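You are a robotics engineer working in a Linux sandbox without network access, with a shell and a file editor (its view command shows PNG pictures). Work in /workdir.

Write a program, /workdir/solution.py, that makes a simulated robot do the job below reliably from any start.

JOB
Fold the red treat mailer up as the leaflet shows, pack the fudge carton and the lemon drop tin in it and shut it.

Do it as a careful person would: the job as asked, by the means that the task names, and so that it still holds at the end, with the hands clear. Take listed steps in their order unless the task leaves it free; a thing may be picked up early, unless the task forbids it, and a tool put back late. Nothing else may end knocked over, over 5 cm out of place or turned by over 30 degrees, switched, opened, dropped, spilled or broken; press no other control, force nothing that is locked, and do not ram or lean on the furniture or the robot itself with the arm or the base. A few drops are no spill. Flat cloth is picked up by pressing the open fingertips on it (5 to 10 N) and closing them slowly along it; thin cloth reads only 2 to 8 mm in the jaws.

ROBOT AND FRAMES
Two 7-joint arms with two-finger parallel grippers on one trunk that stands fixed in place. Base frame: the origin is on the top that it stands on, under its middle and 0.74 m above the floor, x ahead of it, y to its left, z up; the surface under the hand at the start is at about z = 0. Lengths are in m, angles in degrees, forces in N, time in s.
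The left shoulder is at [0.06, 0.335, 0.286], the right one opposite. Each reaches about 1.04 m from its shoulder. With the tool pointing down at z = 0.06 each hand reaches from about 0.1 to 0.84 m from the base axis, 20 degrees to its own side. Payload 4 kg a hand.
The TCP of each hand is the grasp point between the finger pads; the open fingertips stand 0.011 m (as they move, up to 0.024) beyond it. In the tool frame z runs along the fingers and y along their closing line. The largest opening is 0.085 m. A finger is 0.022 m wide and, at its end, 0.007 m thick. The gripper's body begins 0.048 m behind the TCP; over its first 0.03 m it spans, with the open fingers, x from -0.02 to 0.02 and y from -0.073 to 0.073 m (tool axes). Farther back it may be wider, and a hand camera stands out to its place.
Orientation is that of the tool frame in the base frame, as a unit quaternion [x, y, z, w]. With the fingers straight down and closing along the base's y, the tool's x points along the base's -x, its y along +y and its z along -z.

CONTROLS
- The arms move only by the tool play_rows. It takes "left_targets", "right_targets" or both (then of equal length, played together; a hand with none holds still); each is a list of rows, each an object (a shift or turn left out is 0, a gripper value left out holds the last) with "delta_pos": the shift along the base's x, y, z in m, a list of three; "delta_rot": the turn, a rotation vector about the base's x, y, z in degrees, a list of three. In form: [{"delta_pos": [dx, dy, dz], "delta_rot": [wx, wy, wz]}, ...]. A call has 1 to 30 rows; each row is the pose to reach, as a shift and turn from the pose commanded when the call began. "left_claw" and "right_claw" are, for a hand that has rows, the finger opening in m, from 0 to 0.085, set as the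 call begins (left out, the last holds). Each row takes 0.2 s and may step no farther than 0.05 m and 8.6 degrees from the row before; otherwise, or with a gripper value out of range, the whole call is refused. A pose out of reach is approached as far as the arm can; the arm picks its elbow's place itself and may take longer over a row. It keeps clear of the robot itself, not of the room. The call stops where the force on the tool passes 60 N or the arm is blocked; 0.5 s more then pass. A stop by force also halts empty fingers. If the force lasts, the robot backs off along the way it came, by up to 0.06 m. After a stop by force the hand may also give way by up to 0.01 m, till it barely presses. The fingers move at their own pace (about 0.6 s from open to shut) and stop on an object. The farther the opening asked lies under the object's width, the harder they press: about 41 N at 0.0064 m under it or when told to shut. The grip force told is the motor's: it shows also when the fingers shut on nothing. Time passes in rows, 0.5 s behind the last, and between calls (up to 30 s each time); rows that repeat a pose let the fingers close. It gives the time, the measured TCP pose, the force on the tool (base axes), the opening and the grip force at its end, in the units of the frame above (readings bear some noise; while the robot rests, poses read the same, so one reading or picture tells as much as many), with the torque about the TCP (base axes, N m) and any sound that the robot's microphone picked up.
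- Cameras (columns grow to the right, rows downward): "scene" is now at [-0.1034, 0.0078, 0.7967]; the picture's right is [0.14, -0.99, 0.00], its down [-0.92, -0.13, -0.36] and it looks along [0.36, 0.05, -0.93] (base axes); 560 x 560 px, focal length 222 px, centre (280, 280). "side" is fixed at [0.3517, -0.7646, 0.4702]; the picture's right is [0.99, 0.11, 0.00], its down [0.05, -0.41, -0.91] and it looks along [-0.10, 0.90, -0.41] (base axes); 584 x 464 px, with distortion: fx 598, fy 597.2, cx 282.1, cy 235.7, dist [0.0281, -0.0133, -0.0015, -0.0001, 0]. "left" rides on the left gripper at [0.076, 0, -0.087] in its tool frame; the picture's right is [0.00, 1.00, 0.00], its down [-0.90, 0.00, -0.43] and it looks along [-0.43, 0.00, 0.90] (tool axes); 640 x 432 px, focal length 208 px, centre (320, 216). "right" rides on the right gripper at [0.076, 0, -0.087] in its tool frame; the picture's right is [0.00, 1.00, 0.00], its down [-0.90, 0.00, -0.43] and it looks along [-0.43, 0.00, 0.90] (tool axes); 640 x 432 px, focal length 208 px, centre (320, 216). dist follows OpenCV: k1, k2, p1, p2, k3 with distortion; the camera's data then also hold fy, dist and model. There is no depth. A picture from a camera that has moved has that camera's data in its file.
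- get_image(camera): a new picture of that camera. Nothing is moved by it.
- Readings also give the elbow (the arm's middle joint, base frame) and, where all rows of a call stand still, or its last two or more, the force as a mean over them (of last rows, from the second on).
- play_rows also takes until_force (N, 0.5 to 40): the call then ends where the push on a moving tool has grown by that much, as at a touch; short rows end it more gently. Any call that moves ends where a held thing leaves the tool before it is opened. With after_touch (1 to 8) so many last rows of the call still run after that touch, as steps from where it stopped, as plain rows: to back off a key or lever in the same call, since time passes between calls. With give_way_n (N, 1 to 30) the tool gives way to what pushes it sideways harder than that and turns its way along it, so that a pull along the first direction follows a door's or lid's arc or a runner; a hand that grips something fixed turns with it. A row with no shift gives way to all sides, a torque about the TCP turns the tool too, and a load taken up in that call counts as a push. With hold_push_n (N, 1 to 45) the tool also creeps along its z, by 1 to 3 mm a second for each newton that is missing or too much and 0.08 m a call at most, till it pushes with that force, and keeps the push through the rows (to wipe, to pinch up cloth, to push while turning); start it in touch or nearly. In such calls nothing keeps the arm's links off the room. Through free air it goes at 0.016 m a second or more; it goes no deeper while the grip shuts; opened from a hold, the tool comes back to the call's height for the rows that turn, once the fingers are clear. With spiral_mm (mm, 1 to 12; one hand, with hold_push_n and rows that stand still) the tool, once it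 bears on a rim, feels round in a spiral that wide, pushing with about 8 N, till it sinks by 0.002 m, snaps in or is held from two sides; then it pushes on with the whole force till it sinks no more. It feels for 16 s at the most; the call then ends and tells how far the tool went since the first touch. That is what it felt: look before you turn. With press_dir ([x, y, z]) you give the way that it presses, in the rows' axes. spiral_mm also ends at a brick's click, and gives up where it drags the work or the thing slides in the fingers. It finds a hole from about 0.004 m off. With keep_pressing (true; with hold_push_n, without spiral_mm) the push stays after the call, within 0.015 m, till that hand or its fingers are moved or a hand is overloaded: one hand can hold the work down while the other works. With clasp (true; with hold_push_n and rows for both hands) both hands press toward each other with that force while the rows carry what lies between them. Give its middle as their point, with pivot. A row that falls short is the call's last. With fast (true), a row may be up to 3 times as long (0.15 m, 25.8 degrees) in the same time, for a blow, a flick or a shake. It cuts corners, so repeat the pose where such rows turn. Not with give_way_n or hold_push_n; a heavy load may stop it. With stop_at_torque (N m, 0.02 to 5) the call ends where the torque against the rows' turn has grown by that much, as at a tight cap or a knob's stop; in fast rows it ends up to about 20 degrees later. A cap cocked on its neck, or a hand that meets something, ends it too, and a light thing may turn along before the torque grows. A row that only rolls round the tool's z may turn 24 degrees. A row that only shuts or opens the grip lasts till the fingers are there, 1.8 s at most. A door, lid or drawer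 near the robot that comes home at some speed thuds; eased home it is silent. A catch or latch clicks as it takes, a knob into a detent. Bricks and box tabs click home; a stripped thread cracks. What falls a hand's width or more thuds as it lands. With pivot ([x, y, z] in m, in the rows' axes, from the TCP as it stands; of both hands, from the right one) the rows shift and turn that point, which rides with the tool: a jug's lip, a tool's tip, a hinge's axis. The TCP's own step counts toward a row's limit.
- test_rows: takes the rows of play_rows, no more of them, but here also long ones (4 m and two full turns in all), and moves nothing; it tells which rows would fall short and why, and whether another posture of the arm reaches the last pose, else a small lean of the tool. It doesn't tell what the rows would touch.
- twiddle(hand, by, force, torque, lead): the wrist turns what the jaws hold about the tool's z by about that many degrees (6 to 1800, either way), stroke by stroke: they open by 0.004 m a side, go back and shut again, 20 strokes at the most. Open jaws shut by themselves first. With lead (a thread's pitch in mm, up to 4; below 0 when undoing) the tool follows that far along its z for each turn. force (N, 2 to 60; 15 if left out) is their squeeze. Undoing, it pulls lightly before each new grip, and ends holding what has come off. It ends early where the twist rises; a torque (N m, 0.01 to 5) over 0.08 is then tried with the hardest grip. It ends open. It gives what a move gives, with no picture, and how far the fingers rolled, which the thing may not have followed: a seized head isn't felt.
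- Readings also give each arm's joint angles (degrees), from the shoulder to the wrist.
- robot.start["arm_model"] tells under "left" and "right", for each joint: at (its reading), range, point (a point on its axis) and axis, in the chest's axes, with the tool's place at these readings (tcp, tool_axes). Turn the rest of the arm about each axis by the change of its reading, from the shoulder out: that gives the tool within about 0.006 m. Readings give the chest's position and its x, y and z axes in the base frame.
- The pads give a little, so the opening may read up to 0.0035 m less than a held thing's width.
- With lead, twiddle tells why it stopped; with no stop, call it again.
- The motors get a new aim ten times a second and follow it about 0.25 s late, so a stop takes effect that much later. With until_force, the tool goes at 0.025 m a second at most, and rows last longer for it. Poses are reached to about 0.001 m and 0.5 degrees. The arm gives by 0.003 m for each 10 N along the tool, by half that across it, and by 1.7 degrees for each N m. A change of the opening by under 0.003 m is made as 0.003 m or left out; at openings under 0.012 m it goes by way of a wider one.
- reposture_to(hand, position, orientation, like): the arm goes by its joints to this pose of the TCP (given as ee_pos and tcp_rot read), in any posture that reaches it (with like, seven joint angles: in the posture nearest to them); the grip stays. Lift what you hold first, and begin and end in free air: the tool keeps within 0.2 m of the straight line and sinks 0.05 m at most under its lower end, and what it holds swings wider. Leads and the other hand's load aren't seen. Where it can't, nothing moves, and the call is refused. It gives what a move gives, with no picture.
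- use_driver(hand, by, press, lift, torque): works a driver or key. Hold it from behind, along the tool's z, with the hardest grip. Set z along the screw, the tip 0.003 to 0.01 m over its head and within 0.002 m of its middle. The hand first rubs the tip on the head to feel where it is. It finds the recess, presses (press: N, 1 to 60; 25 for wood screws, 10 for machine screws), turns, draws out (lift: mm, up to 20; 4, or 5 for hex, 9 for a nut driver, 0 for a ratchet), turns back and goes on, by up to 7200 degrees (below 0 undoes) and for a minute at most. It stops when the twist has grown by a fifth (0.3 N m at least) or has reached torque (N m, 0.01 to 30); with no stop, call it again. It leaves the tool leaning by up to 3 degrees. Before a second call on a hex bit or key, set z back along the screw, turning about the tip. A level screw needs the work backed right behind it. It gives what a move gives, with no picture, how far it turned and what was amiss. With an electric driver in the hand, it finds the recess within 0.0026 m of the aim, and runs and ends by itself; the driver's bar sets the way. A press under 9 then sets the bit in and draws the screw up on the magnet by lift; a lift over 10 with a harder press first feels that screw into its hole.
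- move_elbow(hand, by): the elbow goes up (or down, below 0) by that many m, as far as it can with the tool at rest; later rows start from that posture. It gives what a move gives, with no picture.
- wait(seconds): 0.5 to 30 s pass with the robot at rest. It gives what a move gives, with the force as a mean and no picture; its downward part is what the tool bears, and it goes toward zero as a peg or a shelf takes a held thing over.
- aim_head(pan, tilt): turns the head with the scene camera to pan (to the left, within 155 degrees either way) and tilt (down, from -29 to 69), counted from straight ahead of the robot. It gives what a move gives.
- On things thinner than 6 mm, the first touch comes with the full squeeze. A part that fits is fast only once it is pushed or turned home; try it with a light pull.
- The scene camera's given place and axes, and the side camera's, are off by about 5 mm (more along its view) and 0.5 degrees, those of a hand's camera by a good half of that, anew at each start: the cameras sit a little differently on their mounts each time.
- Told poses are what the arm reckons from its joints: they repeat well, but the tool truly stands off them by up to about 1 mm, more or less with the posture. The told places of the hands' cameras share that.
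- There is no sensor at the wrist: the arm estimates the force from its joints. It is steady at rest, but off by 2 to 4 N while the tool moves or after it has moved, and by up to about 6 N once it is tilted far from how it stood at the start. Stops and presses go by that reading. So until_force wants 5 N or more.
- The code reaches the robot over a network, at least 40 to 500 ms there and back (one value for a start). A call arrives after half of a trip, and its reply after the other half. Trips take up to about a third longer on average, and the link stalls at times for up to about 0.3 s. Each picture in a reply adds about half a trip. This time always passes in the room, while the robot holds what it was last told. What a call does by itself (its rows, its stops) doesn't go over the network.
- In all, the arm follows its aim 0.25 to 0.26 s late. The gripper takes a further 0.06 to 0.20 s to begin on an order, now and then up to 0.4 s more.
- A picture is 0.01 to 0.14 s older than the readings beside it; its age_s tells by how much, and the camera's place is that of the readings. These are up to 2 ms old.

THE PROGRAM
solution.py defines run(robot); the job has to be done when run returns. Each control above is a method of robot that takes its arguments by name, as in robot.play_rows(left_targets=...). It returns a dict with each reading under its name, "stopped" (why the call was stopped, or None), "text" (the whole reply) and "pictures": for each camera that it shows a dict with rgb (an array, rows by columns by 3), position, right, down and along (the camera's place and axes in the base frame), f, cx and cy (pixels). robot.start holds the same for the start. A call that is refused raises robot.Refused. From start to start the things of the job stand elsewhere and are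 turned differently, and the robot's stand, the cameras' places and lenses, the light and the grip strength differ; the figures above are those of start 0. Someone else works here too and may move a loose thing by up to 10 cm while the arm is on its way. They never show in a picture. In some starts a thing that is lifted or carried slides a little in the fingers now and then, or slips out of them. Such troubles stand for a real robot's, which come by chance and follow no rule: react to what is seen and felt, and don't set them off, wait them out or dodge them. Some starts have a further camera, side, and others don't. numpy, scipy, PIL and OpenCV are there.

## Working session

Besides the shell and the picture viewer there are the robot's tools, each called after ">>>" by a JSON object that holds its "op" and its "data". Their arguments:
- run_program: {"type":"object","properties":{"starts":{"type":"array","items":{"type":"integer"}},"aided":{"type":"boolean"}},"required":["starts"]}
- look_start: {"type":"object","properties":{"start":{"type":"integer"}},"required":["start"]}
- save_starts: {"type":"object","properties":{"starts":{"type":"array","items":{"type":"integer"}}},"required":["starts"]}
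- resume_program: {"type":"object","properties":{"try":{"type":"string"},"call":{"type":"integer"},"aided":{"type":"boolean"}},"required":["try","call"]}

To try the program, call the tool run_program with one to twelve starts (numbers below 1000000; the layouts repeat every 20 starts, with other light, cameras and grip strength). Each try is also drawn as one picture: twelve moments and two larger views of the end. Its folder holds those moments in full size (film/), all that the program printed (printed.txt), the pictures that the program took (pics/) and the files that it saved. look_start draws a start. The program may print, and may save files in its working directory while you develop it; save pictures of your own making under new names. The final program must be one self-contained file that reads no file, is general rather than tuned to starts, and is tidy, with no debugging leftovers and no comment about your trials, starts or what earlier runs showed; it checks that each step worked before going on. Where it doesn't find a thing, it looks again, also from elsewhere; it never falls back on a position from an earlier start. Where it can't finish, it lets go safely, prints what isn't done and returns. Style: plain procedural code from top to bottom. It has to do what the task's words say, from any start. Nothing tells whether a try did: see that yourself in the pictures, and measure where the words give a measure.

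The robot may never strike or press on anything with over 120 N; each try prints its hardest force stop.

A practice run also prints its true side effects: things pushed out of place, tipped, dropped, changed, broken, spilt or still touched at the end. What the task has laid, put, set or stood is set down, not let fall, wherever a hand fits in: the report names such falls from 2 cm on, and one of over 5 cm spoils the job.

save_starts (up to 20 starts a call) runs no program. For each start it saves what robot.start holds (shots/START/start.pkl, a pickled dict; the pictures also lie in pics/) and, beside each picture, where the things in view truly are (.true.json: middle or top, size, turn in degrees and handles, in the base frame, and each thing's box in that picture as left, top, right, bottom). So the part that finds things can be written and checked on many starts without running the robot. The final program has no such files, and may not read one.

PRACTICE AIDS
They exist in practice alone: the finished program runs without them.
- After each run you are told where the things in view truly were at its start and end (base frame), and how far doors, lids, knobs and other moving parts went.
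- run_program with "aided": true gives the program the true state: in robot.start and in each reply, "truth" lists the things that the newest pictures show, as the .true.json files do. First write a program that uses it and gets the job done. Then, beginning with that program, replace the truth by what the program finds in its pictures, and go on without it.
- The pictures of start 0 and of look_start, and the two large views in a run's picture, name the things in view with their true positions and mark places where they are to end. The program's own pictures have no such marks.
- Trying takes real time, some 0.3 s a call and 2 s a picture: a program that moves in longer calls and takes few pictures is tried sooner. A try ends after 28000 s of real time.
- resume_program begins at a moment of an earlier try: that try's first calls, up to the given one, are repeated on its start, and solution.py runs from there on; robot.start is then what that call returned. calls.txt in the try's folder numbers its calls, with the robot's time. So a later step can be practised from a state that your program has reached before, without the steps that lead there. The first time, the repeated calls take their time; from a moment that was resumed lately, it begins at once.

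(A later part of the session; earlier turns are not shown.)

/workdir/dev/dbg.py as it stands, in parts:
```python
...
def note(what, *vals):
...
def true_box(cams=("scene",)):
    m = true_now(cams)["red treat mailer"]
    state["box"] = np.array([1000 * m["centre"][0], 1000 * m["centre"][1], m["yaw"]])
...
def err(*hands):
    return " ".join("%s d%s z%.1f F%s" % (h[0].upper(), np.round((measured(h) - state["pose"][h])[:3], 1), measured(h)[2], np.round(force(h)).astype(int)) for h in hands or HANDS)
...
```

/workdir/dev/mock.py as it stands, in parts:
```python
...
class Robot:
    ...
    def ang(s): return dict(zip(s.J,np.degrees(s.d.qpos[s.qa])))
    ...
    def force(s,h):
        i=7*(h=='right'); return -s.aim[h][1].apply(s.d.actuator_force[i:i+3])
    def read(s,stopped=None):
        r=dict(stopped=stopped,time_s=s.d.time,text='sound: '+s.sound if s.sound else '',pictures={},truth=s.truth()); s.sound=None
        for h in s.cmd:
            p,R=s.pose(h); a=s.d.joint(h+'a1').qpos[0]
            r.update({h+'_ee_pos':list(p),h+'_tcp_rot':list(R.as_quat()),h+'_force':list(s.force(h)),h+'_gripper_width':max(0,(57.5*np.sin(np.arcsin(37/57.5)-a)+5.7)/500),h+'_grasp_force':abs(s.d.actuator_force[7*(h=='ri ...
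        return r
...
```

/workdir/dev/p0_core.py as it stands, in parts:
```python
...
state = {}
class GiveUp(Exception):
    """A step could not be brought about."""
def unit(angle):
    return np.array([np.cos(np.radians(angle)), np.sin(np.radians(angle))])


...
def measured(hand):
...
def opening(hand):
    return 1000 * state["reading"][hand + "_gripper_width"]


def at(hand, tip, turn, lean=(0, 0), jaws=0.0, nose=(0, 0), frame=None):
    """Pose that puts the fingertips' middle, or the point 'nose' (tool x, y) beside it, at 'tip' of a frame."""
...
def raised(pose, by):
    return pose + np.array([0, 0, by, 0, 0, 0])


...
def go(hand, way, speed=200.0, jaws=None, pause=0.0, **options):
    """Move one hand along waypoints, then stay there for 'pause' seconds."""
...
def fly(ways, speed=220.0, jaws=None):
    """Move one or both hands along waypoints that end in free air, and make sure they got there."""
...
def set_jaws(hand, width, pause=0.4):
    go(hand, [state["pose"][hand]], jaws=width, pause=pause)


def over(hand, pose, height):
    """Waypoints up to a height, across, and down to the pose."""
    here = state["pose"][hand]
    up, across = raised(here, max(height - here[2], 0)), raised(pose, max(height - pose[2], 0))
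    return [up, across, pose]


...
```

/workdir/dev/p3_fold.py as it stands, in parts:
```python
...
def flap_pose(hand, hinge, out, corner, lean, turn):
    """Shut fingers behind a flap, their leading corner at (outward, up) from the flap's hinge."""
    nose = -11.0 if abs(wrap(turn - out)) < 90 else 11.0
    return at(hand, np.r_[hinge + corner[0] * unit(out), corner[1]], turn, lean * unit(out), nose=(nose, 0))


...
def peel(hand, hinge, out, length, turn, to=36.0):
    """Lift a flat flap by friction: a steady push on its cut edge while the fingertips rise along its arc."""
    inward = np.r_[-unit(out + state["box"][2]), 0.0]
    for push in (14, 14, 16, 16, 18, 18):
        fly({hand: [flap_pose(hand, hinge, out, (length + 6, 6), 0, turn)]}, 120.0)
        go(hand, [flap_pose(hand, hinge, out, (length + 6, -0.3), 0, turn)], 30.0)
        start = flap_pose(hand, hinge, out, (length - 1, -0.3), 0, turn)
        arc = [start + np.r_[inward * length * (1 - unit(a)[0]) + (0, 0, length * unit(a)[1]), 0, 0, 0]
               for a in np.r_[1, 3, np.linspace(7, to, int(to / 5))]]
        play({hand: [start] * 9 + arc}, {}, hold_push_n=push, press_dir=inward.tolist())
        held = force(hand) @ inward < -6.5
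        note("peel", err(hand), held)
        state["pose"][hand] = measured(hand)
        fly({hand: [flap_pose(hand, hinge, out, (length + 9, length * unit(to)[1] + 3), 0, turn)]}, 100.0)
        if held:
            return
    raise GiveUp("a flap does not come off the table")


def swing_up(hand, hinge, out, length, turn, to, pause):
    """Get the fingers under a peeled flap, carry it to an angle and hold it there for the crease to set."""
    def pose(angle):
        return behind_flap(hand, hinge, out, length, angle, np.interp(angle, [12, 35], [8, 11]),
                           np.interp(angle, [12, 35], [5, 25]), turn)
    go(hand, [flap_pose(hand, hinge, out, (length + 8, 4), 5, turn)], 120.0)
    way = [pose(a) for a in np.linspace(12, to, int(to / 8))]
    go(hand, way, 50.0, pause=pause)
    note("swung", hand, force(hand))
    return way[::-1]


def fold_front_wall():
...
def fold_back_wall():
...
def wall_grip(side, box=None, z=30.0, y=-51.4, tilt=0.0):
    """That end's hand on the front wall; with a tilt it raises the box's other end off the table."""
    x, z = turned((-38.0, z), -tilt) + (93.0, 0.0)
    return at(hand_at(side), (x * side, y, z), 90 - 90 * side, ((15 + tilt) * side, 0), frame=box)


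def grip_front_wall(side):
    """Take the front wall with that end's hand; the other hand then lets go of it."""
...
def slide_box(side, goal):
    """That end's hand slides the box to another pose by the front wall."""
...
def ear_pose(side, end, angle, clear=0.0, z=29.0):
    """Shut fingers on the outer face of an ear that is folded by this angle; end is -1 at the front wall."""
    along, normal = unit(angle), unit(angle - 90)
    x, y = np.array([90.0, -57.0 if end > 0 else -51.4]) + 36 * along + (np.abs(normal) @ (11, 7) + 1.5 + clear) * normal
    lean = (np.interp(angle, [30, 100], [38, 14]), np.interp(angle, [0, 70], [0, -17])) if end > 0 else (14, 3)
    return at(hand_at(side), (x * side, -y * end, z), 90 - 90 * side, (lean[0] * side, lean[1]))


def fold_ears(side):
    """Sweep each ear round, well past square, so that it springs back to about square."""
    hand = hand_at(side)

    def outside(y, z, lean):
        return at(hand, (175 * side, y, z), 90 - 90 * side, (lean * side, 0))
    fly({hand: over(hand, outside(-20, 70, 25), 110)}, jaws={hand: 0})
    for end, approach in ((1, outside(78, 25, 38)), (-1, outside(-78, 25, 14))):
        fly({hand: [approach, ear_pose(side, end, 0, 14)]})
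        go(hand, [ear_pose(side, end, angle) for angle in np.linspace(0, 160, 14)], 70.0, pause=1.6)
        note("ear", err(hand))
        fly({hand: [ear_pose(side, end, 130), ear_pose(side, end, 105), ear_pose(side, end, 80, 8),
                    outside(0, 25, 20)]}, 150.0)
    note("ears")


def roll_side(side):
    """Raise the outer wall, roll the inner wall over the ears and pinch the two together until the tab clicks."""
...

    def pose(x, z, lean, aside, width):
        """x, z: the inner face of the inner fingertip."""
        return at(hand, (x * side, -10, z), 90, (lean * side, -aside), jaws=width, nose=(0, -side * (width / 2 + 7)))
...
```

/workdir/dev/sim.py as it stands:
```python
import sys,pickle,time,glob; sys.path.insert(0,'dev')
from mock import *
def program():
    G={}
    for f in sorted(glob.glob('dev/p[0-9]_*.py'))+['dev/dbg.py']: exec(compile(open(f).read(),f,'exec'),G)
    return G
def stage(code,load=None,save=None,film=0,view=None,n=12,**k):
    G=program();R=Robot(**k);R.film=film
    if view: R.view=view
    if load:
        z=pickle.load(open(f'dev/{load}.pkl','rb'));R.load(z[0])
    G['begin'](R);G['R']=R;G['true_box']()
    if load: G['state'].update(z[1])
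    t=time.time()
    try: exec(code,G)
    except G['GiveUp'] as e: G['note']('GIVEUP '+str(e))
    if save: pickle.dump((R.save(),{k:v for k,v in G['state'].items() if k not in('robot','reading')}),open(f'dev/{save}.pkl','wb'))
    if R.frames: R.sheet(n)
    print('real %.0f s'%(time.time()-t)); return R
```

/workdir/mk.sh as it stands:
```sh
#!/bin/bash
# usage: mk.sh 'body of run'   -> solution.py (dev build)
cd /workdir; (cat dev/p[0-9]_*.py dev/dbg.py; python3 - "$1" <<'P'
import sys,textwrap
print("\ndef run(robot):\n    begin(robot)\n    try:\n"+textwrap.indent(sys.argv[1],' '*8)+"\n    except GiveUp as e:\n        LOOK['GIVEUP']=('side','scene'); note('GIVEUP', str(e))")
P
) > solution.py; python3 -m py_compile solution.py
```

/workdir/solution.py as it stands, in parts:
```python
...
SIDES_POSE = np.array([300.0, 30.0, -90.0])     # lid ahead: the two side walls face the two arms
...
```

View /workdir/v.png

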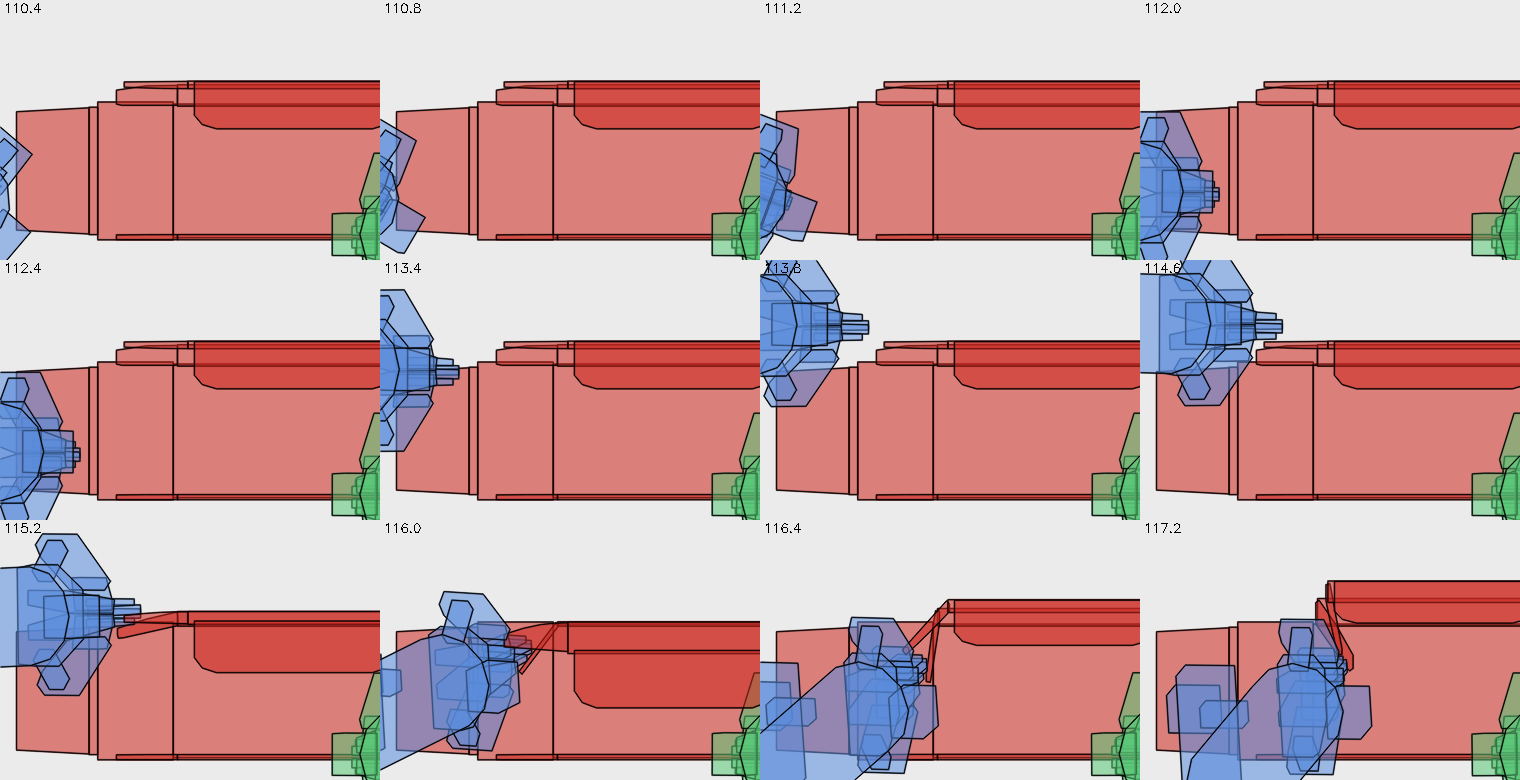

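```bash
cd /workdir && python3 - <<'E'
s=open('dev/p3_fold.py').read()
s=s.replace("lean = (np.interp(angle, [30, 100], [38, 14]), np.interp(angle, [0, 70], [0, -17])) if end > 0 else (14, 3)","lean = (42, np.interp(angle, [0, 70], [0, -15])) if end > 0 else (14, 3)").replace("outside(78, 25, 38)","outside(78, 29, 38)")
i=s.index("    def pose(x, z, lean, aside, width):")
s=s[:i]+'''    def pose(x, z, lean, aside, width=0.0):
        """x, z: the gripping face of the outer fingertip."""
        return at(hand, (x * side, -10, z), 90, (lean * side, -aside), jaws=width, nose=(0, side * width / 2))
    fly({hand: over(hand, pose(236, 15, 25, 0), 50)}, jaws={hand: 0})
    go(holder, [wall_grip(-side, tilt=9)], 40.0)
    note("tilted")
    go(hand, [pose(218, 17, 28, 0), pose(206, 30, 30, 0)], 100.0)
    go(holder, [wall_grip(-side)], 40.0)
    note("caught")
    go(hand, [pose(186, 57, 30, 0), pose(160, 80, 32, 3)], 70.0)
    note("up", err(hand))
    go(hand, [pose(*knot, 50) for knot in ((165, 66, 36, 5), (135, 56, 40, 8), (118, 50, 40, 11), (97, 48, 38, 14))],
       60.0, jaws=50)
    note("over", err(hand))
    go(hand, [pose(*knot, 34) for knot in ((97, 46, 32, 16), (97, 36, 16, 20), (97, 23, 0, 20))], 50.0, jaws=34)
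    note("rolled", err(hand))
    go(hand, [pose(96, 23, 0, 20, 20)], 40.0, jaws=20)
    go(hand, [pose(95, 23, 0, 20, 10)], 25.0, jaws=0, pause=1.0)
    note("pinched", opening(hand), err(hand))
    set_jaws(hand, 26)
    fly({hand: [pose(103, 90, 0, 20, 26)]})
    note("side")
'''
open('dev/p3_fold.py','w').write(s)
E
cat > t.py <<'E'
exec(open('dev/sim.py').read())
stage('''true_box();fly({"left": [raised(state["pose"]["left"], 30), np.array([380.0, 230.0, 230.0, 45.0, 0.0, 0.0])]})
grip_front_wall(1);slide_box(1,SIDES_POSE+(0,-30,0));fold_ears(-1)
grip_front_wall(-1);slide_box(-1,SIDES_POSE+(0,30,0));fold_ears(1)''',load='walls',save='ears')
stage('''roll_side(1);grip_front_wall(1);slide_box(1,SIDES_POSE+(0,-30,0));roll_side(-1)''',load='ears',save='sides')
E
python3 t.py
```

```text
 110 slid  | off -0.1 0.0 0.1 tilt 0 bw=78 fw=90 lid=12 tf=42 || Rpada~riw:6 Rpadb~riw:6
 120 ear L d[-0.2  0.8  0.4] z46.5 F[-1  3  1] | off 2.4 1.6 -1.5 tilt 0 bw=64 fw=90 lbe=139 lid=4 llw=66 tf=42 || Lbkb~lbe:1 Lpadb~lbe:2 Lpada~lbe:3 Lcoupa~llw:4
 129 ear L d[0.3 0.3 0.2] z52.4 F[2 1 0] | off 0.6 -0.5 0.4 tilt 0 bw=78 fw=90 lbe=79 lfe=159 lid=12 llw=33 tf=42 || Lcoupa~llw:1 Lpada~lbe:2 Lpadb~lbe:1 Lbka~lfe:1 Lpada~lfe:2 Lpadb~lfe:2 Lbkb~lfe:2
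 131 ears  | off 0.5 -0.0 0.1 tilt 0 bw=78 fw=90 lbe=79 lfe=92 lid=12 llw=33 tf=42 || Lbkb~lfe:2 Lpadb~lfe:1
 140 slid  | off 0.7 -0.0 -0.1 tilt 0 bw=78 fw=90 lbe=79 lfe=92 lid=12 llw=33 tf=42 || 
 149 ear R d[-0.2 -0.8  0.4] z46.5 F[-1 -3  1] | off -1.7 1.5 1.5 tilt 0 bw=64 fw=90 lbe=79 lfe=92 lid=5 llw=33 rbe=139 rlw=67 tf=42 || Rbka~rbe:1 Rpada~rbe:2 Rpadb~rbe:3 Rcoupb~rlw:4
 158 ear R d[ 0.3 -0.3  0.2] z52.4 F[ 2 -1  0] | off 0.1 -0.5 -0.4 tilt 0 bw=78 fw=90 lbe=79 lfe=92 lid=12 llw=33 rbe=79 rfe=159 rlw=34 tf=42 || Rcoupb~rlw:2 Rpadb~rbe:2 Rbkb~rfe:1 Rpadb~rfe:1 Rpada~rfe:2 Rbka~rfe:2
 160 ears  | off 0.2 -0.0 -0.1 tilt 0 bw=78 fw=89 lbe=79 lfe=92 lid=12 llw=33 rbe=79 rfe=92 rlw=34 tf=42 || Rbka~rfe:2 Rpada~rfe:1
real 9 s
 165 tilted  | off -1.3 -0.1 -0.2 tilt 9 bw=78 fw=89 lbe=79 lfe=92 lid=12 llw=33 low=9 rbe=79 rfe=92 rlw=34 tf=42 || 
 167 caught  | off -0.2 0.2 0.1 tilt 0 bw=78 fw=90 lbe=79 lfe=92 lid=12 llw=33 rbe=79 rfe=92 riw=9 rlw=34 row=14 rwt=9 tf=42 || Rbkb~riw:1
 169 up R d[ 0.  -0.1 -0. ] z100.3 F[ 0 -1  0] | off 0.0 0.1 0.0 tilt 0 bw=78 fw=90 lbe=79 lfe=92 lid=12 llw=33 rbe=79 rfe=92 riw=13 rlw=34 row=43 rwt=15 tf=42 || Rbkb~riw:1
 172 over R d[ 0.1 -0.3  0.3] z79.5 F[ 0 -1  1] | off -0.0 -0.4 -0.2 tilt 0 bw=76 fw=90 lbe=79 lfe=92 lid=12 llw=33 rbe=90 rfe=92 riw=31 rlw=62 row=89 rwt=43 tf=42 || Rbkb~riw:1 Rpadb~riw:6
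 174 rolled R d[-0.1  0.2  0.6] z45.3 F[0 1 2] | off 0.0 0.1 0.0 tilt 0 bw=78 fw=90 lbe=79 lfe=92 lid=12 llw=33 rbe=89 rfe=92 riw=78 rlw=62 row=88 rwt=73 tf=42 || Rpada~row:7 Rpadb~riw:4
 177 pinched 8.4 R d[-0.  -0.3  0.8] z46.6 F[ 0 -1  3] | off -0.4 0.1 0.0 tilt 0 bw=78 fw=90 lbe=79 lfe=92 lid=12 llw=33 rbe=90 rfe=90 riw=109 rlw=62 row=90 rwt=71 tf=42 || Rpada~row:14 Rpadb~riw:23
 179 side  | off -0.1 0.1 0.1 tilt 0 bw=79 fw=90 lbe=79 lfe=92 lid=12 llw=33 rbe=89 rfe=90 riw=102 rlw=62 row=89 rwt=77 tf=42 || Rpada~row:8 Rpadb~riw:6 Rcam~tf:1
 190 slid  | off -0.1 0.0 0.1 tilt 0 bw=80 fw=90 lbe=79 lfe=92 lid=12 llw=33 rbe=89 rfe=90 riw=98 rlw=62 row=89 rwt=81 tf=42 || 
 195 tilted  | off 1.3 -0.0 0.1 tilt 9 bw=80 fw=90 lbe=79 lfe=92 lid=12 llw=33 rbe=90 rfe=90 riw=98 rlw=62 row=89 rwt=81 tf=42 || 
 198 caught  | off 0.2 0.1 -0.1 tilt 0 bw=80 fw=90 lbe=79 lfe=92 lid=12 liw=9 llw=33 low=14 lwt=9 rbe=90 rfe=90 riw=97 rlw=62 row=89 rwt=81 tf=42 || Lbka~liw:1
 200 up L d[ 0.   0.1 -0. ] z100.3 F[0 1 0] | off 0.1 0.1 0.0 tilt 0 bw=80 fw=90 lbe=79 lfe=92 lid=12 liw=13 llw=33 low=43 lwt=15 rbe=90 rfe=90 riw=97 rlw=62 row=89 rwt=82 tf=42 || Lbka~liw:1
 202 over L d[-0.1  0.7  0.9] z80.1 F[0 2 3] | off 0.6 -0.2 0.1 tilt 0 bw=79 fw=90 lbe=89 lfe=92 liw=32 llw=78 low=86 lwt=44 rbe=90 rfe=90 riw=97 rlw=62 row=89 rwt=82 tf=42 || Lbka~liw:1 Lpada~liw:10 Lpadb~low:3
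 204 rolled L d[-0.1  1.2  1.3] z46.1 F[0 6 4] | off 2.7 2.0 -1.5 tilt 1 bw=80 fw=90 lbe=89 lfe=92 lid=12 liw=77 llw=75 low=88 lwt=78 rbe=90 rfe=90 riw=97 rlw=62 row=89 rwt=81 tf=62 || Lpadb~low:5 Lpada~liw:3 Lcam~tf:9
 207 pinched 8.2 L d[-0.7  0.  -0.4] z45.4 F[-3  0 -2] | off 0.6 1.9 -0.7 tilt 1 bw=80 fw=89 lbe=90 lfe=90 lid=11 liw=111 llw=75 low=90 lwt=69 rbe=90 rfe=90 riw=97 rlw=62 row=89 rwt=82 tf=42 || Lcam~tf:6 Lpada~liw:36 Lpadb~low:16
 210 side  | off 0.1 -0.0 0.1 tilt 0 bw=81 fw=90 lbe=89 lfe=90 lid=12 liw=96 llw=75 low=90 lwt=82 rbe=90 rfe=90 riw=96 rlw=62 row=89 rwt=83 tf=42 || Lpadb~low:8 Lpada~liw:18 Lcam~tf:1
real 8 s
```

```bash
cd /workdir && cat > t.py <<'E'
exec(open('dev/sim.py').read())
stage('''true_box();fly({"left": [raised(state["pose"]["left"], 30), np.array([380.0, 230.0, 230.0, 45.0, 0.0, 0.0])]})
grip_front_wall(1);slide_box(1,SIDES_POSE+(0,-30,0))
R.snap=lambda:print(round(R.d.time,1),{k:round(v) for k,v in R.ang().items() if k in('bw','lid','llw','lbe')},[k for k in R.touch if 'llw' in k]) if 113<R.d.time<118.5 else 0
fold_ears(-1)''',load='walls',film=1)
E
python3 t.py | head -30
```

```text
 110 slid  | off -0.1 0.0 0.1 tilt 0 bw=78 fw=90 lid=12 tf=42 || Rpada~riw:6 Rpadb~riw:6
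113.2 {'bw': 78, 'lid': 12, 'lbe': 0, 'llw': 0} []
113.4 {'bw': 78, 'lid': 12, 'lbe': 0, 'llw': 0} []
113.6 {'bw': 78, 'lid': 12, 'lbe': 0, 'llw': 0} []
113.8 {'bw': 78, 'lid': 12, 'lbe': 0, 'llw': 0} []
114.0 {'bw': 78, 'lid': 12, 'lbe': 0, 'llw': 0} []
114.2 {'bw': 78, 'lid': 12, 'lbe': 0, 'llw': 0} []
114.4 {'bw': 78, 'lid': 12, 'lbe': 0, 'llw': 0} []
114.6 {'bw': 78, 'lid': 12, 'lbe': 0, 'llw': 0} []
115.0 {'bw': 80, 'lid': 12, 'lbe': 7, 'llw': 0} []
115.2 {'bw': 83, 'lid': 12, 'lbe': 13, 'llw': 0} []
115.4 {'bw': 85, 'lid': 12, 'lbe': 20, 'llw': 0} []
115.6 {'bw': 87, 'lid': 12, 'lbe': 29, 'llw': 0} []
115.8 {'bw': 88, 'lid': 12, 'lbe': 39, 'llw': 0} []
116.0 {'bw': 89, 'lid': 12, 'lbe': 51, 'llw': 0} []
116.2 {'bw': 90, 'lid': 12, 'lbe': 65, 'llw': 0} []
116.4 {'bw': 91, 'lid': 13, 'lbe': 80, 'llw': 0} []
116.6 {'bw': 90, 'lid': 12, 'lbe': 92, 'llw': 0} []
116.8 {'bw': 91, 'lid': 13, 'lbe': 103, 'llw': 1} [('left_coupa', 'llw')]
117.0 {'bw': 88, 'lid': 9, 'lbe': 108, 'llw': 18} [('left_coupa', 'llw')]
117.2 {'bw': 77, 'lid': 6, 'lbe': 119, 'llw': 43} [('left_coupa', 'llw')]
117.4 {'bw': 70, 'lid': 5, 'lbe': 129, 'llw': 56} [('left_coupa', 'llw')]
117.6 {'bw': 64, 'lid': 5, 'lbe': 138, 'llw': 65} [('left_coupa', 'llw')]
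117.8 {'bw': 64, 'lid': 5, 'lbe': 138, 'llw': 65} [('left_coupa', 'llw')]
118.0 {'bw': 64, 'lid': 5, 'lbe': 138, 'llw': 65} [('left_coupa', 'llw')]
118.2 {'bw': 64, 'lid': 5, 'lbe': 138, 'llw': 65} [('left_coupa', 'llw')]
118.4 {'bw': 64, 'lid': 5, 'lbe': 139, 'llw': 65} [('left_coupa', 'llw')]
 120 ear L d[-0.2  0.8  0.4] z46.5 F[-1  3  1] | off 2.4 1.6 -1.5 tilt 0 bw=64 fw=90 lbe=139 lid=4 llw=66 tf=42 || Lbkb~lbe:1 Lpadb~lbe:2 Lpada~lbe:3 Lcoupa~llw:4
 129 ear L d[0.3 0.3 0.2] z52.4 F[2 1 0] | off 0.6 -0.5 0.4 tilt 0 bw=78 fw=90 lbe=79 lfe=159 lid=12 llw=33 tf=42 || Lcoupa~llw:1 Lpada~lbe:2 Lpadb~lbe:1 Lbka~lfe:1 Lpada~lfe:2 Lpadb~lfe:2 Lbkb~lfe:2
 131 ears  | off 0.5 -0.0 0.1 tilt 0 bw=78 fw=90 lbe=79 lfe=92 lid=12 llw=33 tf=42 || Lbkb~lfe:2 Lpadb~lfe:1
```

```bash
cd /workdir && python3 - <<'E'
s=open('dev/p3_fold.py').read()
s=s.replace("+ 36 * along + (np.abs","+ reach * along + (np.abs").replace("    along, normal = unit(angle), unit(angle - 90)\n","    along, normal = unit(angle), unit(angle - 90)\n    reach = np.interp(angle, [40, 100, 150], [38, 26, 36]) if end > 0 else 36\n").replace("lean = (42, np.interp","lean = (46, np.interp")
open('dev/p3_fold.py','w').write(s)
E
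cat > t.py <<'E'
exec(open('dev/sim.py').read())
stage('''true_box();fly({"left": [raised(state["pose"]["left"], 30), np.array([380.0, 230.0, 230.0, 45.0, 0.0, 0.0])]})
grip_front_wall(1);slide_box(1,SIDES_POSE+(0,-30,0));fold_ears(-1)
grip_front_wall(-1);slide_box(-1,SIDES_POSE+(0,30,0));fold_ears(1)''',load='walls',save='ears')
stage('''roll_side(1);grip_front_wall(1);slide_box(1,SIDES_POSE+(0,-30,0));roll_side(-1)''',load='ears',save='sides')
E
python3 t.py | grep -E "ear |side|GIVE"; ./mk.sh 'for k in ("front wall","back wall","slid","ear","ears"): LOOK[k]=("side","scene") if k=="ears" else ("side",)
true_box(("side",))
fold_front_wall();fold_back_wall()
true_box(("side",));fly({"left": [raised(state["pose"]["left"], 30), np.array([380.0, 230.0, 230.0, 45.0, 0.0, 0.0])]})
grip_front_wall(1);slide_box(1,SIDES_POSE+(0,-30,0));fold_ears(-1)
grip_front_wall(-1);slide_box(-1,SIDES_POSE+(0,30,0));fold_ears(1)'
```

```text
 120 ear L d[-0.2  0.9  0.2] z45.2 F[-1  3  0] | off 2.6 1.7 -1.6 tilt 0 bw=66 fw=90 lbe=138 lid=4 llw=55 tf=42 || Lbkb~lbe:1 Lpadb~lbe:2 Lpada~lbe:4 Lcoupa~llw:5
 129 ear L d[0.3 0.3 0.2] z52.4 F[2 1 0] | off 0.7 -0.5 0.4 tilt 0 bw=78 fw=90 lbe=78 lfe=159 lid=12 llw=26 tf=42 || Lcoupa~llw:2 Lpada~lbe:2 Lbka~lfe:1 Lpada~lfe:1 Lpadb~lfe:2 Lbkb~lfe:2
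 149 ear R d[-0.2 -0.9  0.3] z45.2 F[-1 -3  0] | off -1.8 1.7 1.6 tilt 0 bw=66 fw=90 lbe=78 lfe=92 lid=4 llw=26 rbe=139 rlw=57 tf=42 || Rbka~rbe:1 Rpada~rbe:2 Rpadb~rbe:4 Rcoupb~rlw:4
 158 ear R d[ 0.3 -0.3  0.2] z52.4 F[ 2 -1  0] | off 0.1 -0.5 -0.4 tilt 0 bw=78 fw=89 lbe=78 lfe=92 lid=12 llw=26 rbe=79 rfe=159 rlw=28 tf=42 || Rcoupb~rlw:2 Rpadb~rbe:2 Rpada~rbe:1 Rbkb~rfe:1 Rpadb~rfe:2 Rpada~rfe:2 Rbka~rfe:2
 179 side  | off 0.0 0.1 0.1 tilt 0 bw=79 fw=90 lbe=78 lfe=92 lid=12 llw=26 rbe=89 rfe=90 riw=103 rlw=61 row=89 rwt=76 tf=42 || Rpada~row:8 Rpadb~riw:7 Rcam~tf:1
 210 side  | off 0.2 -0.0 0.1 tilt 0 bw=81 fw=90 lbe=89 lfe=90 lid=12 liw=97 llw=75 low=90 lwt=82 rbe=90 rfe=90 riw=96 rlw=61 row=89 rwt=82 tf=42 || Lpadb~low:8 Lpada~liw:24 Lcam~tf:1
```

>>> {"op": "resume_program", "data": {"try": "019_start13", "call": 7, "aided": true}}

```text
start 13: the program ran to its end; ended at 73 s after 33 calls; force stops 0; side effects: treat box is still touched; picture: runs/021_start13/film.png
truly, at the start (base frame, m): red treat mailer middle [0.36, -0.087, 0.002], turned -29.0 degrees; fudge carton middle [0.44, -0.376, 0.009], turned -93.0 degrees; red treat mailer inside top [0.362, -0.084, 0.003], turned -29.0 degrees; lemon drop tin middle [0.256, -0.338, 0.009], turned -63.0 degrees; red treat mailer back wall middle [0.399, -0.017, 0.002], turned to -0.0 degrees (shut 90.0, open 0.0); red treat mailer front wall middle [0.321, -0.157, 0.002], turned to 0.0 degrees (shut 90.0, open 0.0); red treat mailer left back ear middle [0.3, 0.037, 0.002], turned to 0.0 degrees (shut 90.0, open 0.0); red treat mailer left outer wall middle [0.253, -0.027, 0.002], turned to -0.0 degrees (shut 90.0, open 0.0); red treat mailer right back ear middle [0.497,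 -0.073, 0.002], turned to 0.0 degrees (shut 90.0, open 0.0); red treat mailer lid middle [0.438, 0.052, 0.002], turned to -0.0 degrees (shut 90.0, open 0.0); red treat mailer right outer wall middle [0.467, -0.147, 0.002], turned to -0.0 degrees (shut 90.0, open 0.0); red treat mailer left wall top middle [0.225, -0.011, 0.002], turned to -0.0 degrees (shut 90.0, open 0.0); red treat mailer left front ear middle [0.223, -0.101, 0.002], turned to -0.0 degrees (shut 90.0, open 0.0); red treat mailer left lid wing middle [0.348, 0.103, 0.002], turned to 0.0 degrees (shut 90.0, open 0.0); red treat mailer right front ear middle [0.419, -0.211, 0.002], turned to -0.0 degrees (shut 90.0, open 0.0); red treat mailer right wall top middle [0.495, -0.163, 0.002], turned to -0.0 degrees (shut 90.0, open 0.0)
truly, at the end (base frame, m): red treat mailer middle [0.29, -0.103, 0.002], turned -2.0 degrees; fudge carton middle [0.44, -0.376, 0.009], turned -93.0 degrees; lemon drop tin middle [0.256, -0.338, 0.009], turned -63.0 degrees; red treat mailer front wall middle [0.287, -0.177, 0.019], turned to 37.2 degrees (shut 90.0, open 0.0); red treat mailer back wall middle [0.293, -0.022, 0.002], turned to 0.0 degrees (shut 90.0, open 0.0); red treat mailer right front ear middle [0.399, -0.18, 0.018], turned to 0.0 degrees (shut 90.0, open 0.0); red treat mailer right outer wall middle [0.412, -0.107, 0.002], turned to 0.1 degrees (shut 90.0, open 0.0); red treat mailer right back ear middle [0.405, -0.028, 0.002], turned to 0.0 degrees (shut 90.0, open 0.0); red treat mailer right wall top middle [0.444, -0.109, 0.002], turned to 0.1 degrees (shut 90.0, open 0.0); red treat mailer left outer wall middle [0.167, -0.098, 0.002], turned to 0.0 degrees (shut 90.0, open 0.0); red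 treat mailer left back ear middle [0.18, -0.02, 0.002], turned to 0.0 degrees (shut 90.0, open 0.0); red treat mailer left front ear middle [0.175, -0.172, 0.018], turned to 0.0 degrees (shut 90.0, open 0.0); red treat mailer lid middle [0.296, 0.057, 0.002], turned to 0.0 degrees (shut 90.0, open 0.0); red treat mailer right inner wall middle [0.476, -0.11, 0.002], turned to 0.0 degrees (shut 90.0, open 0.0); red treat mailer right lid wing middle [0.399, 0.053, 0.002], turned to 0.0 degrees (shut 90.0, open 0.0); red treat mailer left wall top middle [0.135, -0.097, 0.002], turned to 0.0 degrees (shut 90.0, open 0.0)
truly, parts that move: red treat mailer back wall turns from 90 (shut) to 0 (open) degrees: -0 at the start, -0 to 0.1 on the way, 0 at the end; red treat mailer front wall turns from 90 (shut) to 0 (open) degrees: 0 at the start, 0 to 78.7 on the way, 37.2 at the end; red treat mailer left back ear turns from 90 (shut) to 0 (open) degrees: 0 at the start, 0 to 0 on the way, 0 at the end; red treat mailer left outer wall turns from 90 (shut) to 0 (open) degrees: -0 at the start, -0 to -0 on the way, 0 at the end; red treat mailer right back ear turns from 90 (shut) to 0 (open) degrees: 0 at the start, 0 to 0 on the way, 0 at the end; red treat mailer lid turns from 90 (shut) to 0 (open) degrees: -0 at the start, -0 to -0 on the way, 0 at the end; red treat mailer right outer wall turns from 90 (shut) to 0 (open) degrees: -0 at the start, -0 to 0.1 on the way, 0.1 at the end; red treat mailer left wall top turns from 90 (shut) to 0 (open) degrees: -0 at the start, -0 to -0 on the way, 0 at the end
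  34 peel R d[ 0.5  2.  -0. ] z57.8 F[ 0 -2 -1] False | elb L[ 2 56] R[-23  66] q7 -53 -100
  41 peel R d[ 0.   3.7 -0.9] z56.9 F[ 2 -6 -1] False | elb L[ 2 56] R[-23  66] q7 -53 -99
  49 peel R d[-0.9 10.7 -0.7] z57.1 F[ 3 -6  1] False | elb L[ 2 56] R[-22  66] q7 -53 -99
  57 peel R d[ 0.3 15.  -2.1] z55.7 F[-1 -4 -2] False | elb L[ 2 56] R[-21  66] q7 -53 -98
  64 peel R d[ 0.1 19.6 -1.8] z56.0 F[ 1 -6 -1] False | elb L[ 2 56] R[-21  66] q7 -53 -97
  72 peel R d[ 0.8 33.8  0.8] z58.6 F[ 0 -6 -1] False | elb L[ 2 56] R[-20  66] q7 -53 -98
  73 GIVEUP a flap does not come off the table | off 1.0 0.0 0.0 tilt 0 fw=37 | elb L[ 2 56] R[-24  66] q7 -53 -88
```

```bash
cd /workdir && python3 - <<'E'
s=open('dev/p3_fold.py').read()
a=s.index("        held = force(hand) @ inward < -6.5"); b=s.index('    raise GiveUp("a flap does not come off the table")')
s=s[:a]+'''        state["pose"][hand] = measured(hand)
        # The crease keeps a lifted flap ajar, so that the fingers meet its edge above the flat card.
        go(hand, [flap_pose(hand, hinge, out, corner, 0, turn)
                  for corner in ((length + 4, length * unit(to)[1] + 3), (length + 4, 6))], 100.0, pause=0.2)
        missed = go(hand, [flap_pose(hand, hinge, out, (length - 16, 6), 0, turn)], 25.0, until_force=7)
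        note("peel", err(hand), missed)
        if not missed:
            return
'''+s[b:]
s=s.replace("go(hand, [flap_pose(hand, hinge, out, (length + 8, 4), 5, turn)], 120.0)","go(hand, [flap_pose(hand, hinge, out, (length + 5, 4), 5, turn)], 120.0)")
open('dev/p3_fold.py','w').write(s)
E
python3 -c "
exec(open('dev/sim.py').read())
stage('fold_front_wall();fold_back_wall()',save='walls')" | cut -c1-150; ./mk.sh 'for k in ("front wall","back wall","slid","ear","ears"): LOOK[k]=("side","scene") if k=="ears" else ("side",)
true_box(("side",))
fold_front_wall();fold_back_wall()
true_box(("side",));fly({"left": [raised(state["pose"]["left"], 30), np.array([380.0, 230.0, 230.0, 45.0, 0.0, 0.0])]})
grip_front_wall(1);slide_box(1,SIDES_POSE+(0,-30,0));fold_ears(-1)
grip_front_wall(-1);slide_box(-1,SIDES_POSE+(0,30,0));fold_ears(1)'
```

```text
  20 peel R d[0. 0. 0.] z27.9 F[ 0 -1  0] False | off -0.6 2.1 0.2 tilt 0 fw=15 || 
  31 swung right [-0.3 -0.9  8.3] | off -0.7 2.1 0.2 tilt 0 fw=132 lfe=-4 rfe=-4 || 
  33 front wall  | off -0.7 2.0 0.2 tilt 0 fw=78 || 
  49 peel L d[0. 0. 0.] z27.9 F[0 1 0] False | off -0.3 -1.7 0.1 tilt 0 fw=78 tf=16 || 
  54 swung left [-0.   3.1  4.2] | off -0.3 -1.7 0.1 tilt 0 fw=78 tf=102 || 
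  55 tuck  | off -0.3 -1.5 0.1 tilt 0 fw=78 tf=53 || 
  65 gripped 2.1 | off 0.1 -2.3 0.1 tilt 0 fw=78 tf=89 || 
  71 drawn [0.  1.7 1.8] [-0.5 -0.2 34.5] | off 0.3 -2.9 0.2 tilt 0 bw=74 fw=78 lid=32 tf=-2 || 
  79 let go  | off 0.6 -2.6 0.2 tilt 0 bw=35 fw=78 lid=10 tf=43 || 
  93 swung [-1.1  1.5  8.2] | off 1.0 -3.4 0.8 tilt 0 bw=133 fw=78 lbe=-5 lid=14 rbe=-5 riw=2 rwt=-3 tf=43 || Rpada~riw:7 Rpadb~riw:7 Lwrist~WIDE:5 Lb
  95 back wall  | off 0.9 -3.5 0.7 tilt 0 bw=79 fw=78 lid=12 riw=3 rwt=-3 tf=43 || Rpada~riw:7 Rpadb~riw:7
real 16 s
```

>>> {"op": "resume_program", "data": {"try": "019_start13", "call": 7, "aided": true}}

```text
start 13: the program ran to its end; ended at 116 s after 56 calls; force stops 0; side effects: treat box lid is still touched; picture: runs/022_start13/film.png
truly, at the start (base frame, m): red treat mailer middle [0.36, -0.087, 0.002], turned -29.0 degrees; fudge carton middle [0.44, -0.376, 0.009], turned -93.0 degrees; red treat mailer inside top [0.362, -0.084, 0.003], turned -29.0 degrees; lemon drop tin middle [0.256, -0.338, 0.009], turned -63.0 degrees; red treat mailer back wall middle [0.399, -0.017, 0.002], turned to -0.0 degrees (shut 90.0, open 0.0); red treat mailer front wall middle [0.321, -0.157, 0.002], turned to 0.0 degrees (shut 90.0, open 0.0); red treat mailer left back ear middle [0.3, 0.037, 0.002], turned to 0.0 degrees (shut 90.0, open 0.0); red treat mailer left outer wall middle [0.253, -0.027, 0.002], turned to -0.0 degrees (shut 90.0, open 0.0); red treat mailer right back ear middle [0.497, -0.073, 0.002], turned to 0.0 degrees (shut 90.0, open 0.0); red treat mailer lid middle [0.438, 0.052, 0.002], turned to -0.0 degrees (shut 90.0, open 0.0); red treat mailer right outer wall middle [0.467,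 -0.147, 0.002], turned to -0.0 degrees (shut 90.0, open 0.0); red treat mailer left wall top middle [0.225, -0.011, 0.002], turned to -0.0 degrees (shut 90.0, open 0.0); red treat mailer left front ear middle [0.223, -0.101, 0.002], turned to -0.0 degrees (shut 90.0, open 0.0); red treat mailer left lid wing middle [0.348, 0.103, 0.002], turned to 0.0 degrees (shut 90.0, open 0.0); red treat mailer right front ear middle [0.419, -0.211, 0.002], turned to -0.0 degrees (shut 90.0, open 0.0); red treat mailer right wall top middle [0.495, -0.163, 0.002], turned to -0.0 degrees (shut 90.0, open 0.0)
truly, at the end (base frame, m): red treat mailer middle [0.289, -0.06, 0.002], turned 1.0 degrees; fudge carton middle [0.44, -0.376, 0.009], turned -93.0 degrees; red treat mailer inside top [0.288, -0.056, 0.003], turned 1.0 degrees; lemon drop tin middle [0.256, -0.338, 0.009], turned -63.0 degrees; red treat mailer lid middle [0.286, 0.1, 0.001], turned to 0.1 degrees (shut 90.0, open 0.0); red treat mailer back wall middle [0.287, 0.021, 0.001], turned to 0.1 degrees (shut 90.0, open 0.0); red treat mailer tuck flap middle [0.285, 0.175, 0.002], turned to 0.1 degrees (shut 90.0, open 0.0); red treat mailer right lid wing middle [0.39, 0.101, 0.002], turned to 0.7 degrees (shut 90.0, open 0.0); red treat mailer right back ear middle [0.4, 0.021, 0.002], turned to 0.3 degrees (shut 90.0, open 0.0); red treat mailer left lid wing middle [0.183, 0.099, 0.002], turned to 0.4 degrees (shut 90.0, open 0.0); red treat mailer left back ear middle [0.175, 0.018, 0.002], turned to 0.2 degrees (shut 90.0, open 0.0); red treat mailer right outer wall middle [0.411, -0.058, 0.002], turned to 0.1 degrees (shut 90.0, open 0.0); red treat mailer right wall top middle [0.443, -0.058, 0.002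], turned to 0.1 degrees (shut 90.0, open 0.0); red treat mailer left outer wall middle [0.166, -0.061, 0.002], turned to 0.0 degrees (shut 90.0, open 0.0); red treat mailer front wall middle [0.29, -0.134, 0.019], turned to 35.6 degrees (shut 90.0, open 0.0); red treat mailer right inner wall middle [0.475, -0.057, 0.002], turned to 0.0 degrees (shut 90.0, open 0.0)
truly, parts that move: red treat mailer back wall turns from 90 (shut) to 0 (open) degrees: -0 at the start, -0 to 0.2 on the way, 0.1 at the end; red treat mailer front wall turns from 90 (shut) to 0 (open) degrees: 0 at the start, 0 to 65.6 on the way, 35.6 at the end; red treat mailer left back ear turns from 90 (shut) to 0 (open) degrees: 0 at the start, 0 to 0.2 on the way, 0.2 at the end; red treat mailer left outer wall turns from 90 (shut) to 0 (open) degrees: -0 at the start, -0 to -0 on the way, 0 at the end; red treat mailer right back ear turns from 90 (shut) to 0 (open) degrees: 0 at the start, 0 to 0.3 on the way, 0.3 at the end; red treat mailer lid turns from 90 (shut) to 0 (open) degrees: -0 at the start, -0 to 0.1 on the way, 0.1 at the end; red treat mailer right outer wall turns from 90 (shut) to 0 (open) degrees: -0 at the start, -0 to 0.2 on the way, 0.1 at the end; red treat mailer left wall top turns from 90 (shut) to 0 (open) degrees: -0 at the start, -0 to -0 on the way, 0 at the end
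     > stopped in row 3 (right hand): the force on the tool changed by as muc
  36 peel R d[0. 0. 0.] z30.4 F[-1 -1  1] False | elb L[ 2 56] R[-24  65] q7 -53 -95
  47 swung right [ 0.1 -7.1  1.2] | elb L[ 2 56] R[-40  62] q7 -53 -67
  49 front wall  | off -2.5 42.9 3.0 tilt 0 fw=36 | elb L[ 2 56] R[-40  66] q7 -53 -66
  66 peel L d[ 0.3 -2.5  0.9] z30.9 F[ 1  0 -1] True | elb L[ 6 59] R[-25  54] q7 -61 -86
  76 peel L d[-0.1 -2.2 -0.5] z29.5 F[ 1  0 -1] True | elb L[ 7 59] R[-25  54] q7 -62 -86
  86 peel L d[-0.  -2.9 -0.2] z29.8 F[1 0 0] True | elb L[ 7 60] R[-25  54] q7 -64 -86
  96 peel L d[-0.1 -2.3  0.3] z30.3 F[1 0 0] True | elb L[ 8 60] R[-25  54] q7 -64 -86
 106 peel L d[-0.5 -3.3 -0.8] z29.2 F[1 0 0] True | elb L[ 8 60] R[-25  54] q7 -65 -86
 116 peel L d[-0.1 -3.4 -0.1] z29.9 F[0 0 0] True | elb L[ 8 60] R[-25  54] q7 -66 -86
 116 GIVEUP a flap does not come off the table | off -1.5 43.0 3.0 tilt 0 fw=36 | elb L[ 8 60] R[-25  54] q7 -66 -86
```

```bash
cd /workdir && sed -n 6,24p runs/022_start13/calls.txt | cut -c1-170; python3 - <<'E'
s=open('dev/dbg.py').read()
print(len(s))
E
ls runs/022_start13 runs/022_start13/film
```

```text
6 18.9 s get_image
7 19.7 s play_rows
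8 19.8 s get_image
9 26.0 s play_rows
10 27.3 s play_rows
11 28.1 s play_rows
12 28.8 s play_rows
13 29.8 s play_rows
14 34.0 s play_rows
15 35.3 s play_rows
16 36.5 s play_rows
17 37.3 s play_rows
18 44.0 s play_rows
19 47.0 s play_rows
20 48.7 s play_rows
21 48.8 s get_image
22 51.6 s play_rows
23 52.3 s play_rows
24 54.9 s play_rows
2692
runs/022_start13:
calls.txt
film
film.png
pics
printed.txt
solution.py

runs/022_start13/film:
00_19s.png
01_26s.png
02_44s.png
03_52s.png
04_63s.png
05_69s.png
06_83s.png
07_88s.png
08_103s.png
09_108s.png
10_116s.png
11_116s.png
```

```bash
cd /workdir && ./mk.sh 'state["box"]=np.array([289.,-103,-2])
state["pose"]["left"]=measured("left")
r=robot.start; print(r["left_force"], r["left_ee_pos"], r["right_force"])
hinge=np.array([50.0,-51.4])
go("right",[flap_pose("right",hinge,-90,(42,6),0,-90)],25.0,until_force=7)
print(state["reading"]["text"][:420]); print(force("left"), measured("left"))
state["reading"]=robot.wait(seconds=1); print(force("left"), measured("left"))
LOOK["x"]=("side",);note("x")'
```

```text
(no output)
```

>>> {"op": "resume_program", "data": {"try": "022_start13", "call": 15, "aided": true}}

```text
start 13: the program ran to its end; ended at 38 s after 3 calls; force stops 0; side effects: treat box is still touched; picture: runs/023_start13/film.png
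truly, at the start (base frame, m): red treat mailer middle [0.36, -0.087, 0.002], turned -29.0 degrees; fudge carton middle [0.44, -0.376, 0.009], turned -93.0 degrees; red treat mailer inside top [0.362, -0.084, 0.003], turned -29.0 degrees; lemon drop tin middle [0.256, -0.338, 0.009], turned -63.0 degrees; red treat mailer back wall middle [0.399, -0.017, 0.002], turned to -0.0 degrees (shut 90.0, open 0.0); red treat mailer front wall middle [0.321, -0.157, 0.002], turned to 0.0 degrees (shut 90.0, open 0.0); red treat mailer left back ear middle [0.3, 0.037, 0.002], turned to 0.0 degrees (shut 90.0, open 0.0); red treat mailer left outer wall middle [0.253, -0.027, 0.002], turned to -0.0 degrees (shut 90.0, open 0.0); red treat mailer right back ear middle [0.497, -0.073, 0.002], turned to 0.0 degrees (shut 90.0, open 0.0); red treat mailer lid middle [0.438, 0.052, 0.002], turned to -0.0 degrees (shut 90.0, open 0.0); red treat mailer right outer wall middle [0.467, -0.147, 0.002], turned to -0.0 degrees (shut 90.0, open 0.0); red treat mailer left wall top middle [0.225, -0.011, 0.002], turned to -0.0 degrees (shut 90.0, open 0.0); red treat mailer left front ear middle [0.223, -0.101, 0.002], turned to -0.0 degrees (shut 90.0, open 0.0); red treat mailer left lid wing middle [0.348, 0.103, 0.002], turned to 0.0 degrees (shut 90.0, open 0.0); red treat mailer right front ear middle [0.419, -0.211, 0.002], turned to -0.0 degrees (shut 90.0, open 0.0); red treat mailer right wall top middle [0.495, -0.163, 0.002], turned to -0.0 degrees (shut 90.0, open 0.0)
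truly, at the end (base frame, m): red treat mailer middle [0.289, -0.103, 0.002], turned -2.0 degrees; fudge carton middle [0.44, -0.376, 0.009], turned -93.0 degrees; lemon drop tin middle [0.256, -0.338, 0.009], turned -63.0 degrees; red treat mailer front wall middle [0.286, -0.182, 0.006], turned to 8.1 degrees (shut 90.0, open 0.0); red treat mailer right front ear middle [0.399, -0.186, 0.005], turned to 0.0 degrees (shut 90.0, open 0.0); red treat mailer back wall middle [0.292, -0.022, 0.002], turned to 0.0 degrees (shut 90.0, open 0.0); red treat mailer right outer wall middle [0.412, -0.107, 0.002], turned to 0.1 degrees (shut 90.0, open 0.0); red treat mailer right back ear middle [0.405, -0.028, 0.002], turned to 0.0 degrees (shut 90.0, open 0.0); red treat mailer right wall top middle [0.444, -0.109, 0.002], turned to 0.1 degrees (shut 90.0, open 0.0); red treat mailer left outer wall middle [0.167, -0.098, 0.002], turned to 0.0 degrees (shut 90.0, open 0.0); red treat mailer left back ear middle [0.18, -0.019, 0.002], turned to 0.0 degrees (shut 90.0, open 0.0); red treat mailer lid middle [0.296, 0.057, 0.002], turned to 0.0 degrees (shut 90.0, open 0.0); red treat mailer left front ear middle [0.174, -0.177, 0.005], turned to 0.0 degrees (shut 90.0, open 0.0); red treat mailer right inner wall middle [0.475, -0.11, 0.002], turned to 0.0 degrees (shut 90.0, open 0.0); red treat mailer right lid wing middle [0.399, 0.053, 0.002], turned to 0.0 degrees (shut 90.0, open 0.0); red treat mailer left wall top middle [0.135, -0.096, 0.002], turned to 0.0 degrees (shut 90.0, open 0.0)
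truly, parts that move: red treat mailer back wall turns from 90 (shut) to 0 (open) degrees: -0 at the start, -0 to 0.1 on the way, 0 at the end; red treat mailer front wall turns from 90 (shut) to 0 (open) degrees: 0 at the start, 0 to 8.1 on the way, 8.1 at the end; red treat mailer left back ear turns from 90 (shut) to 0 (open) degrees: 0 at the start, 0 to 0 on the way, 0 at the end; red treat mailer left outer wall turns from 90 (shut) to 0 (open) degrees: -0 at the start, -0 to -0 on the way, 0 at the end; red treat mailer right back ear turns from 90 (shut) to 0 (open) degrees: 0 at the start, 0 to 0 on the way, 0 at the end; red treat mailer lid turns from 90 (shut) to 0 (open) degrees: -0 at the start, -0 to -0 on the way, 0 at the end; red treat mailer right outer wall turns from 90 (shut) to 0 (open) degrees: -0 at the start, -0 to 0.1 on the way, 0.1 at the end; red treat mailer left wall top turns from 90 (shut) to 0 (open) degrees: -0 at the start, -0 to -0 on the way, 0 at the end
[-5.4, 5.0, 25.8] [0.3145, -0.1, 0.0166] [0.1, -2.5, 1.1]
     > stopped in row 4 (right hand): the force on the tool changed by as muc
time_s: 36.6
left_ee_pos: [0.3149, -0.0995, 0.0175]
left_tcp_rot: [0.702, 0.678, -0.158, 0.152]
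left_force: [0.6, 1.3, 3.4]
left_torque: [0.03, 0.47, 0.12]
left_gripper_width: 0.0851
left_grasp_force: 0.7
left_joint angles: [75.4, 48.8, 39.0, 118.1, -94.9, 44.1, -53.6]
left_elbow: [0.1469, 0.0229, 0.56]
right_ee_pos: [0.335, -0.2241, 0.0302]
right_tcp_rot: [-0.691, 0.723, 0.0, -0.001]
right_force: [-1.2, -0.7, 0.6]
r
[0.6 1.3 3.4] [314.9        -99.5         17.5         88.00730421   0.9301757
  25.30503943]
[0.6 1.1 3.5] [314.9        -99.5         17.4         88.00730421   0.84985226
  25.38552007]
  38 x  | off 0.0 0.0 0.0 tilt 0 fw=8 | elb L[ 2 56] R[-23  64] q7 -53 -95
```

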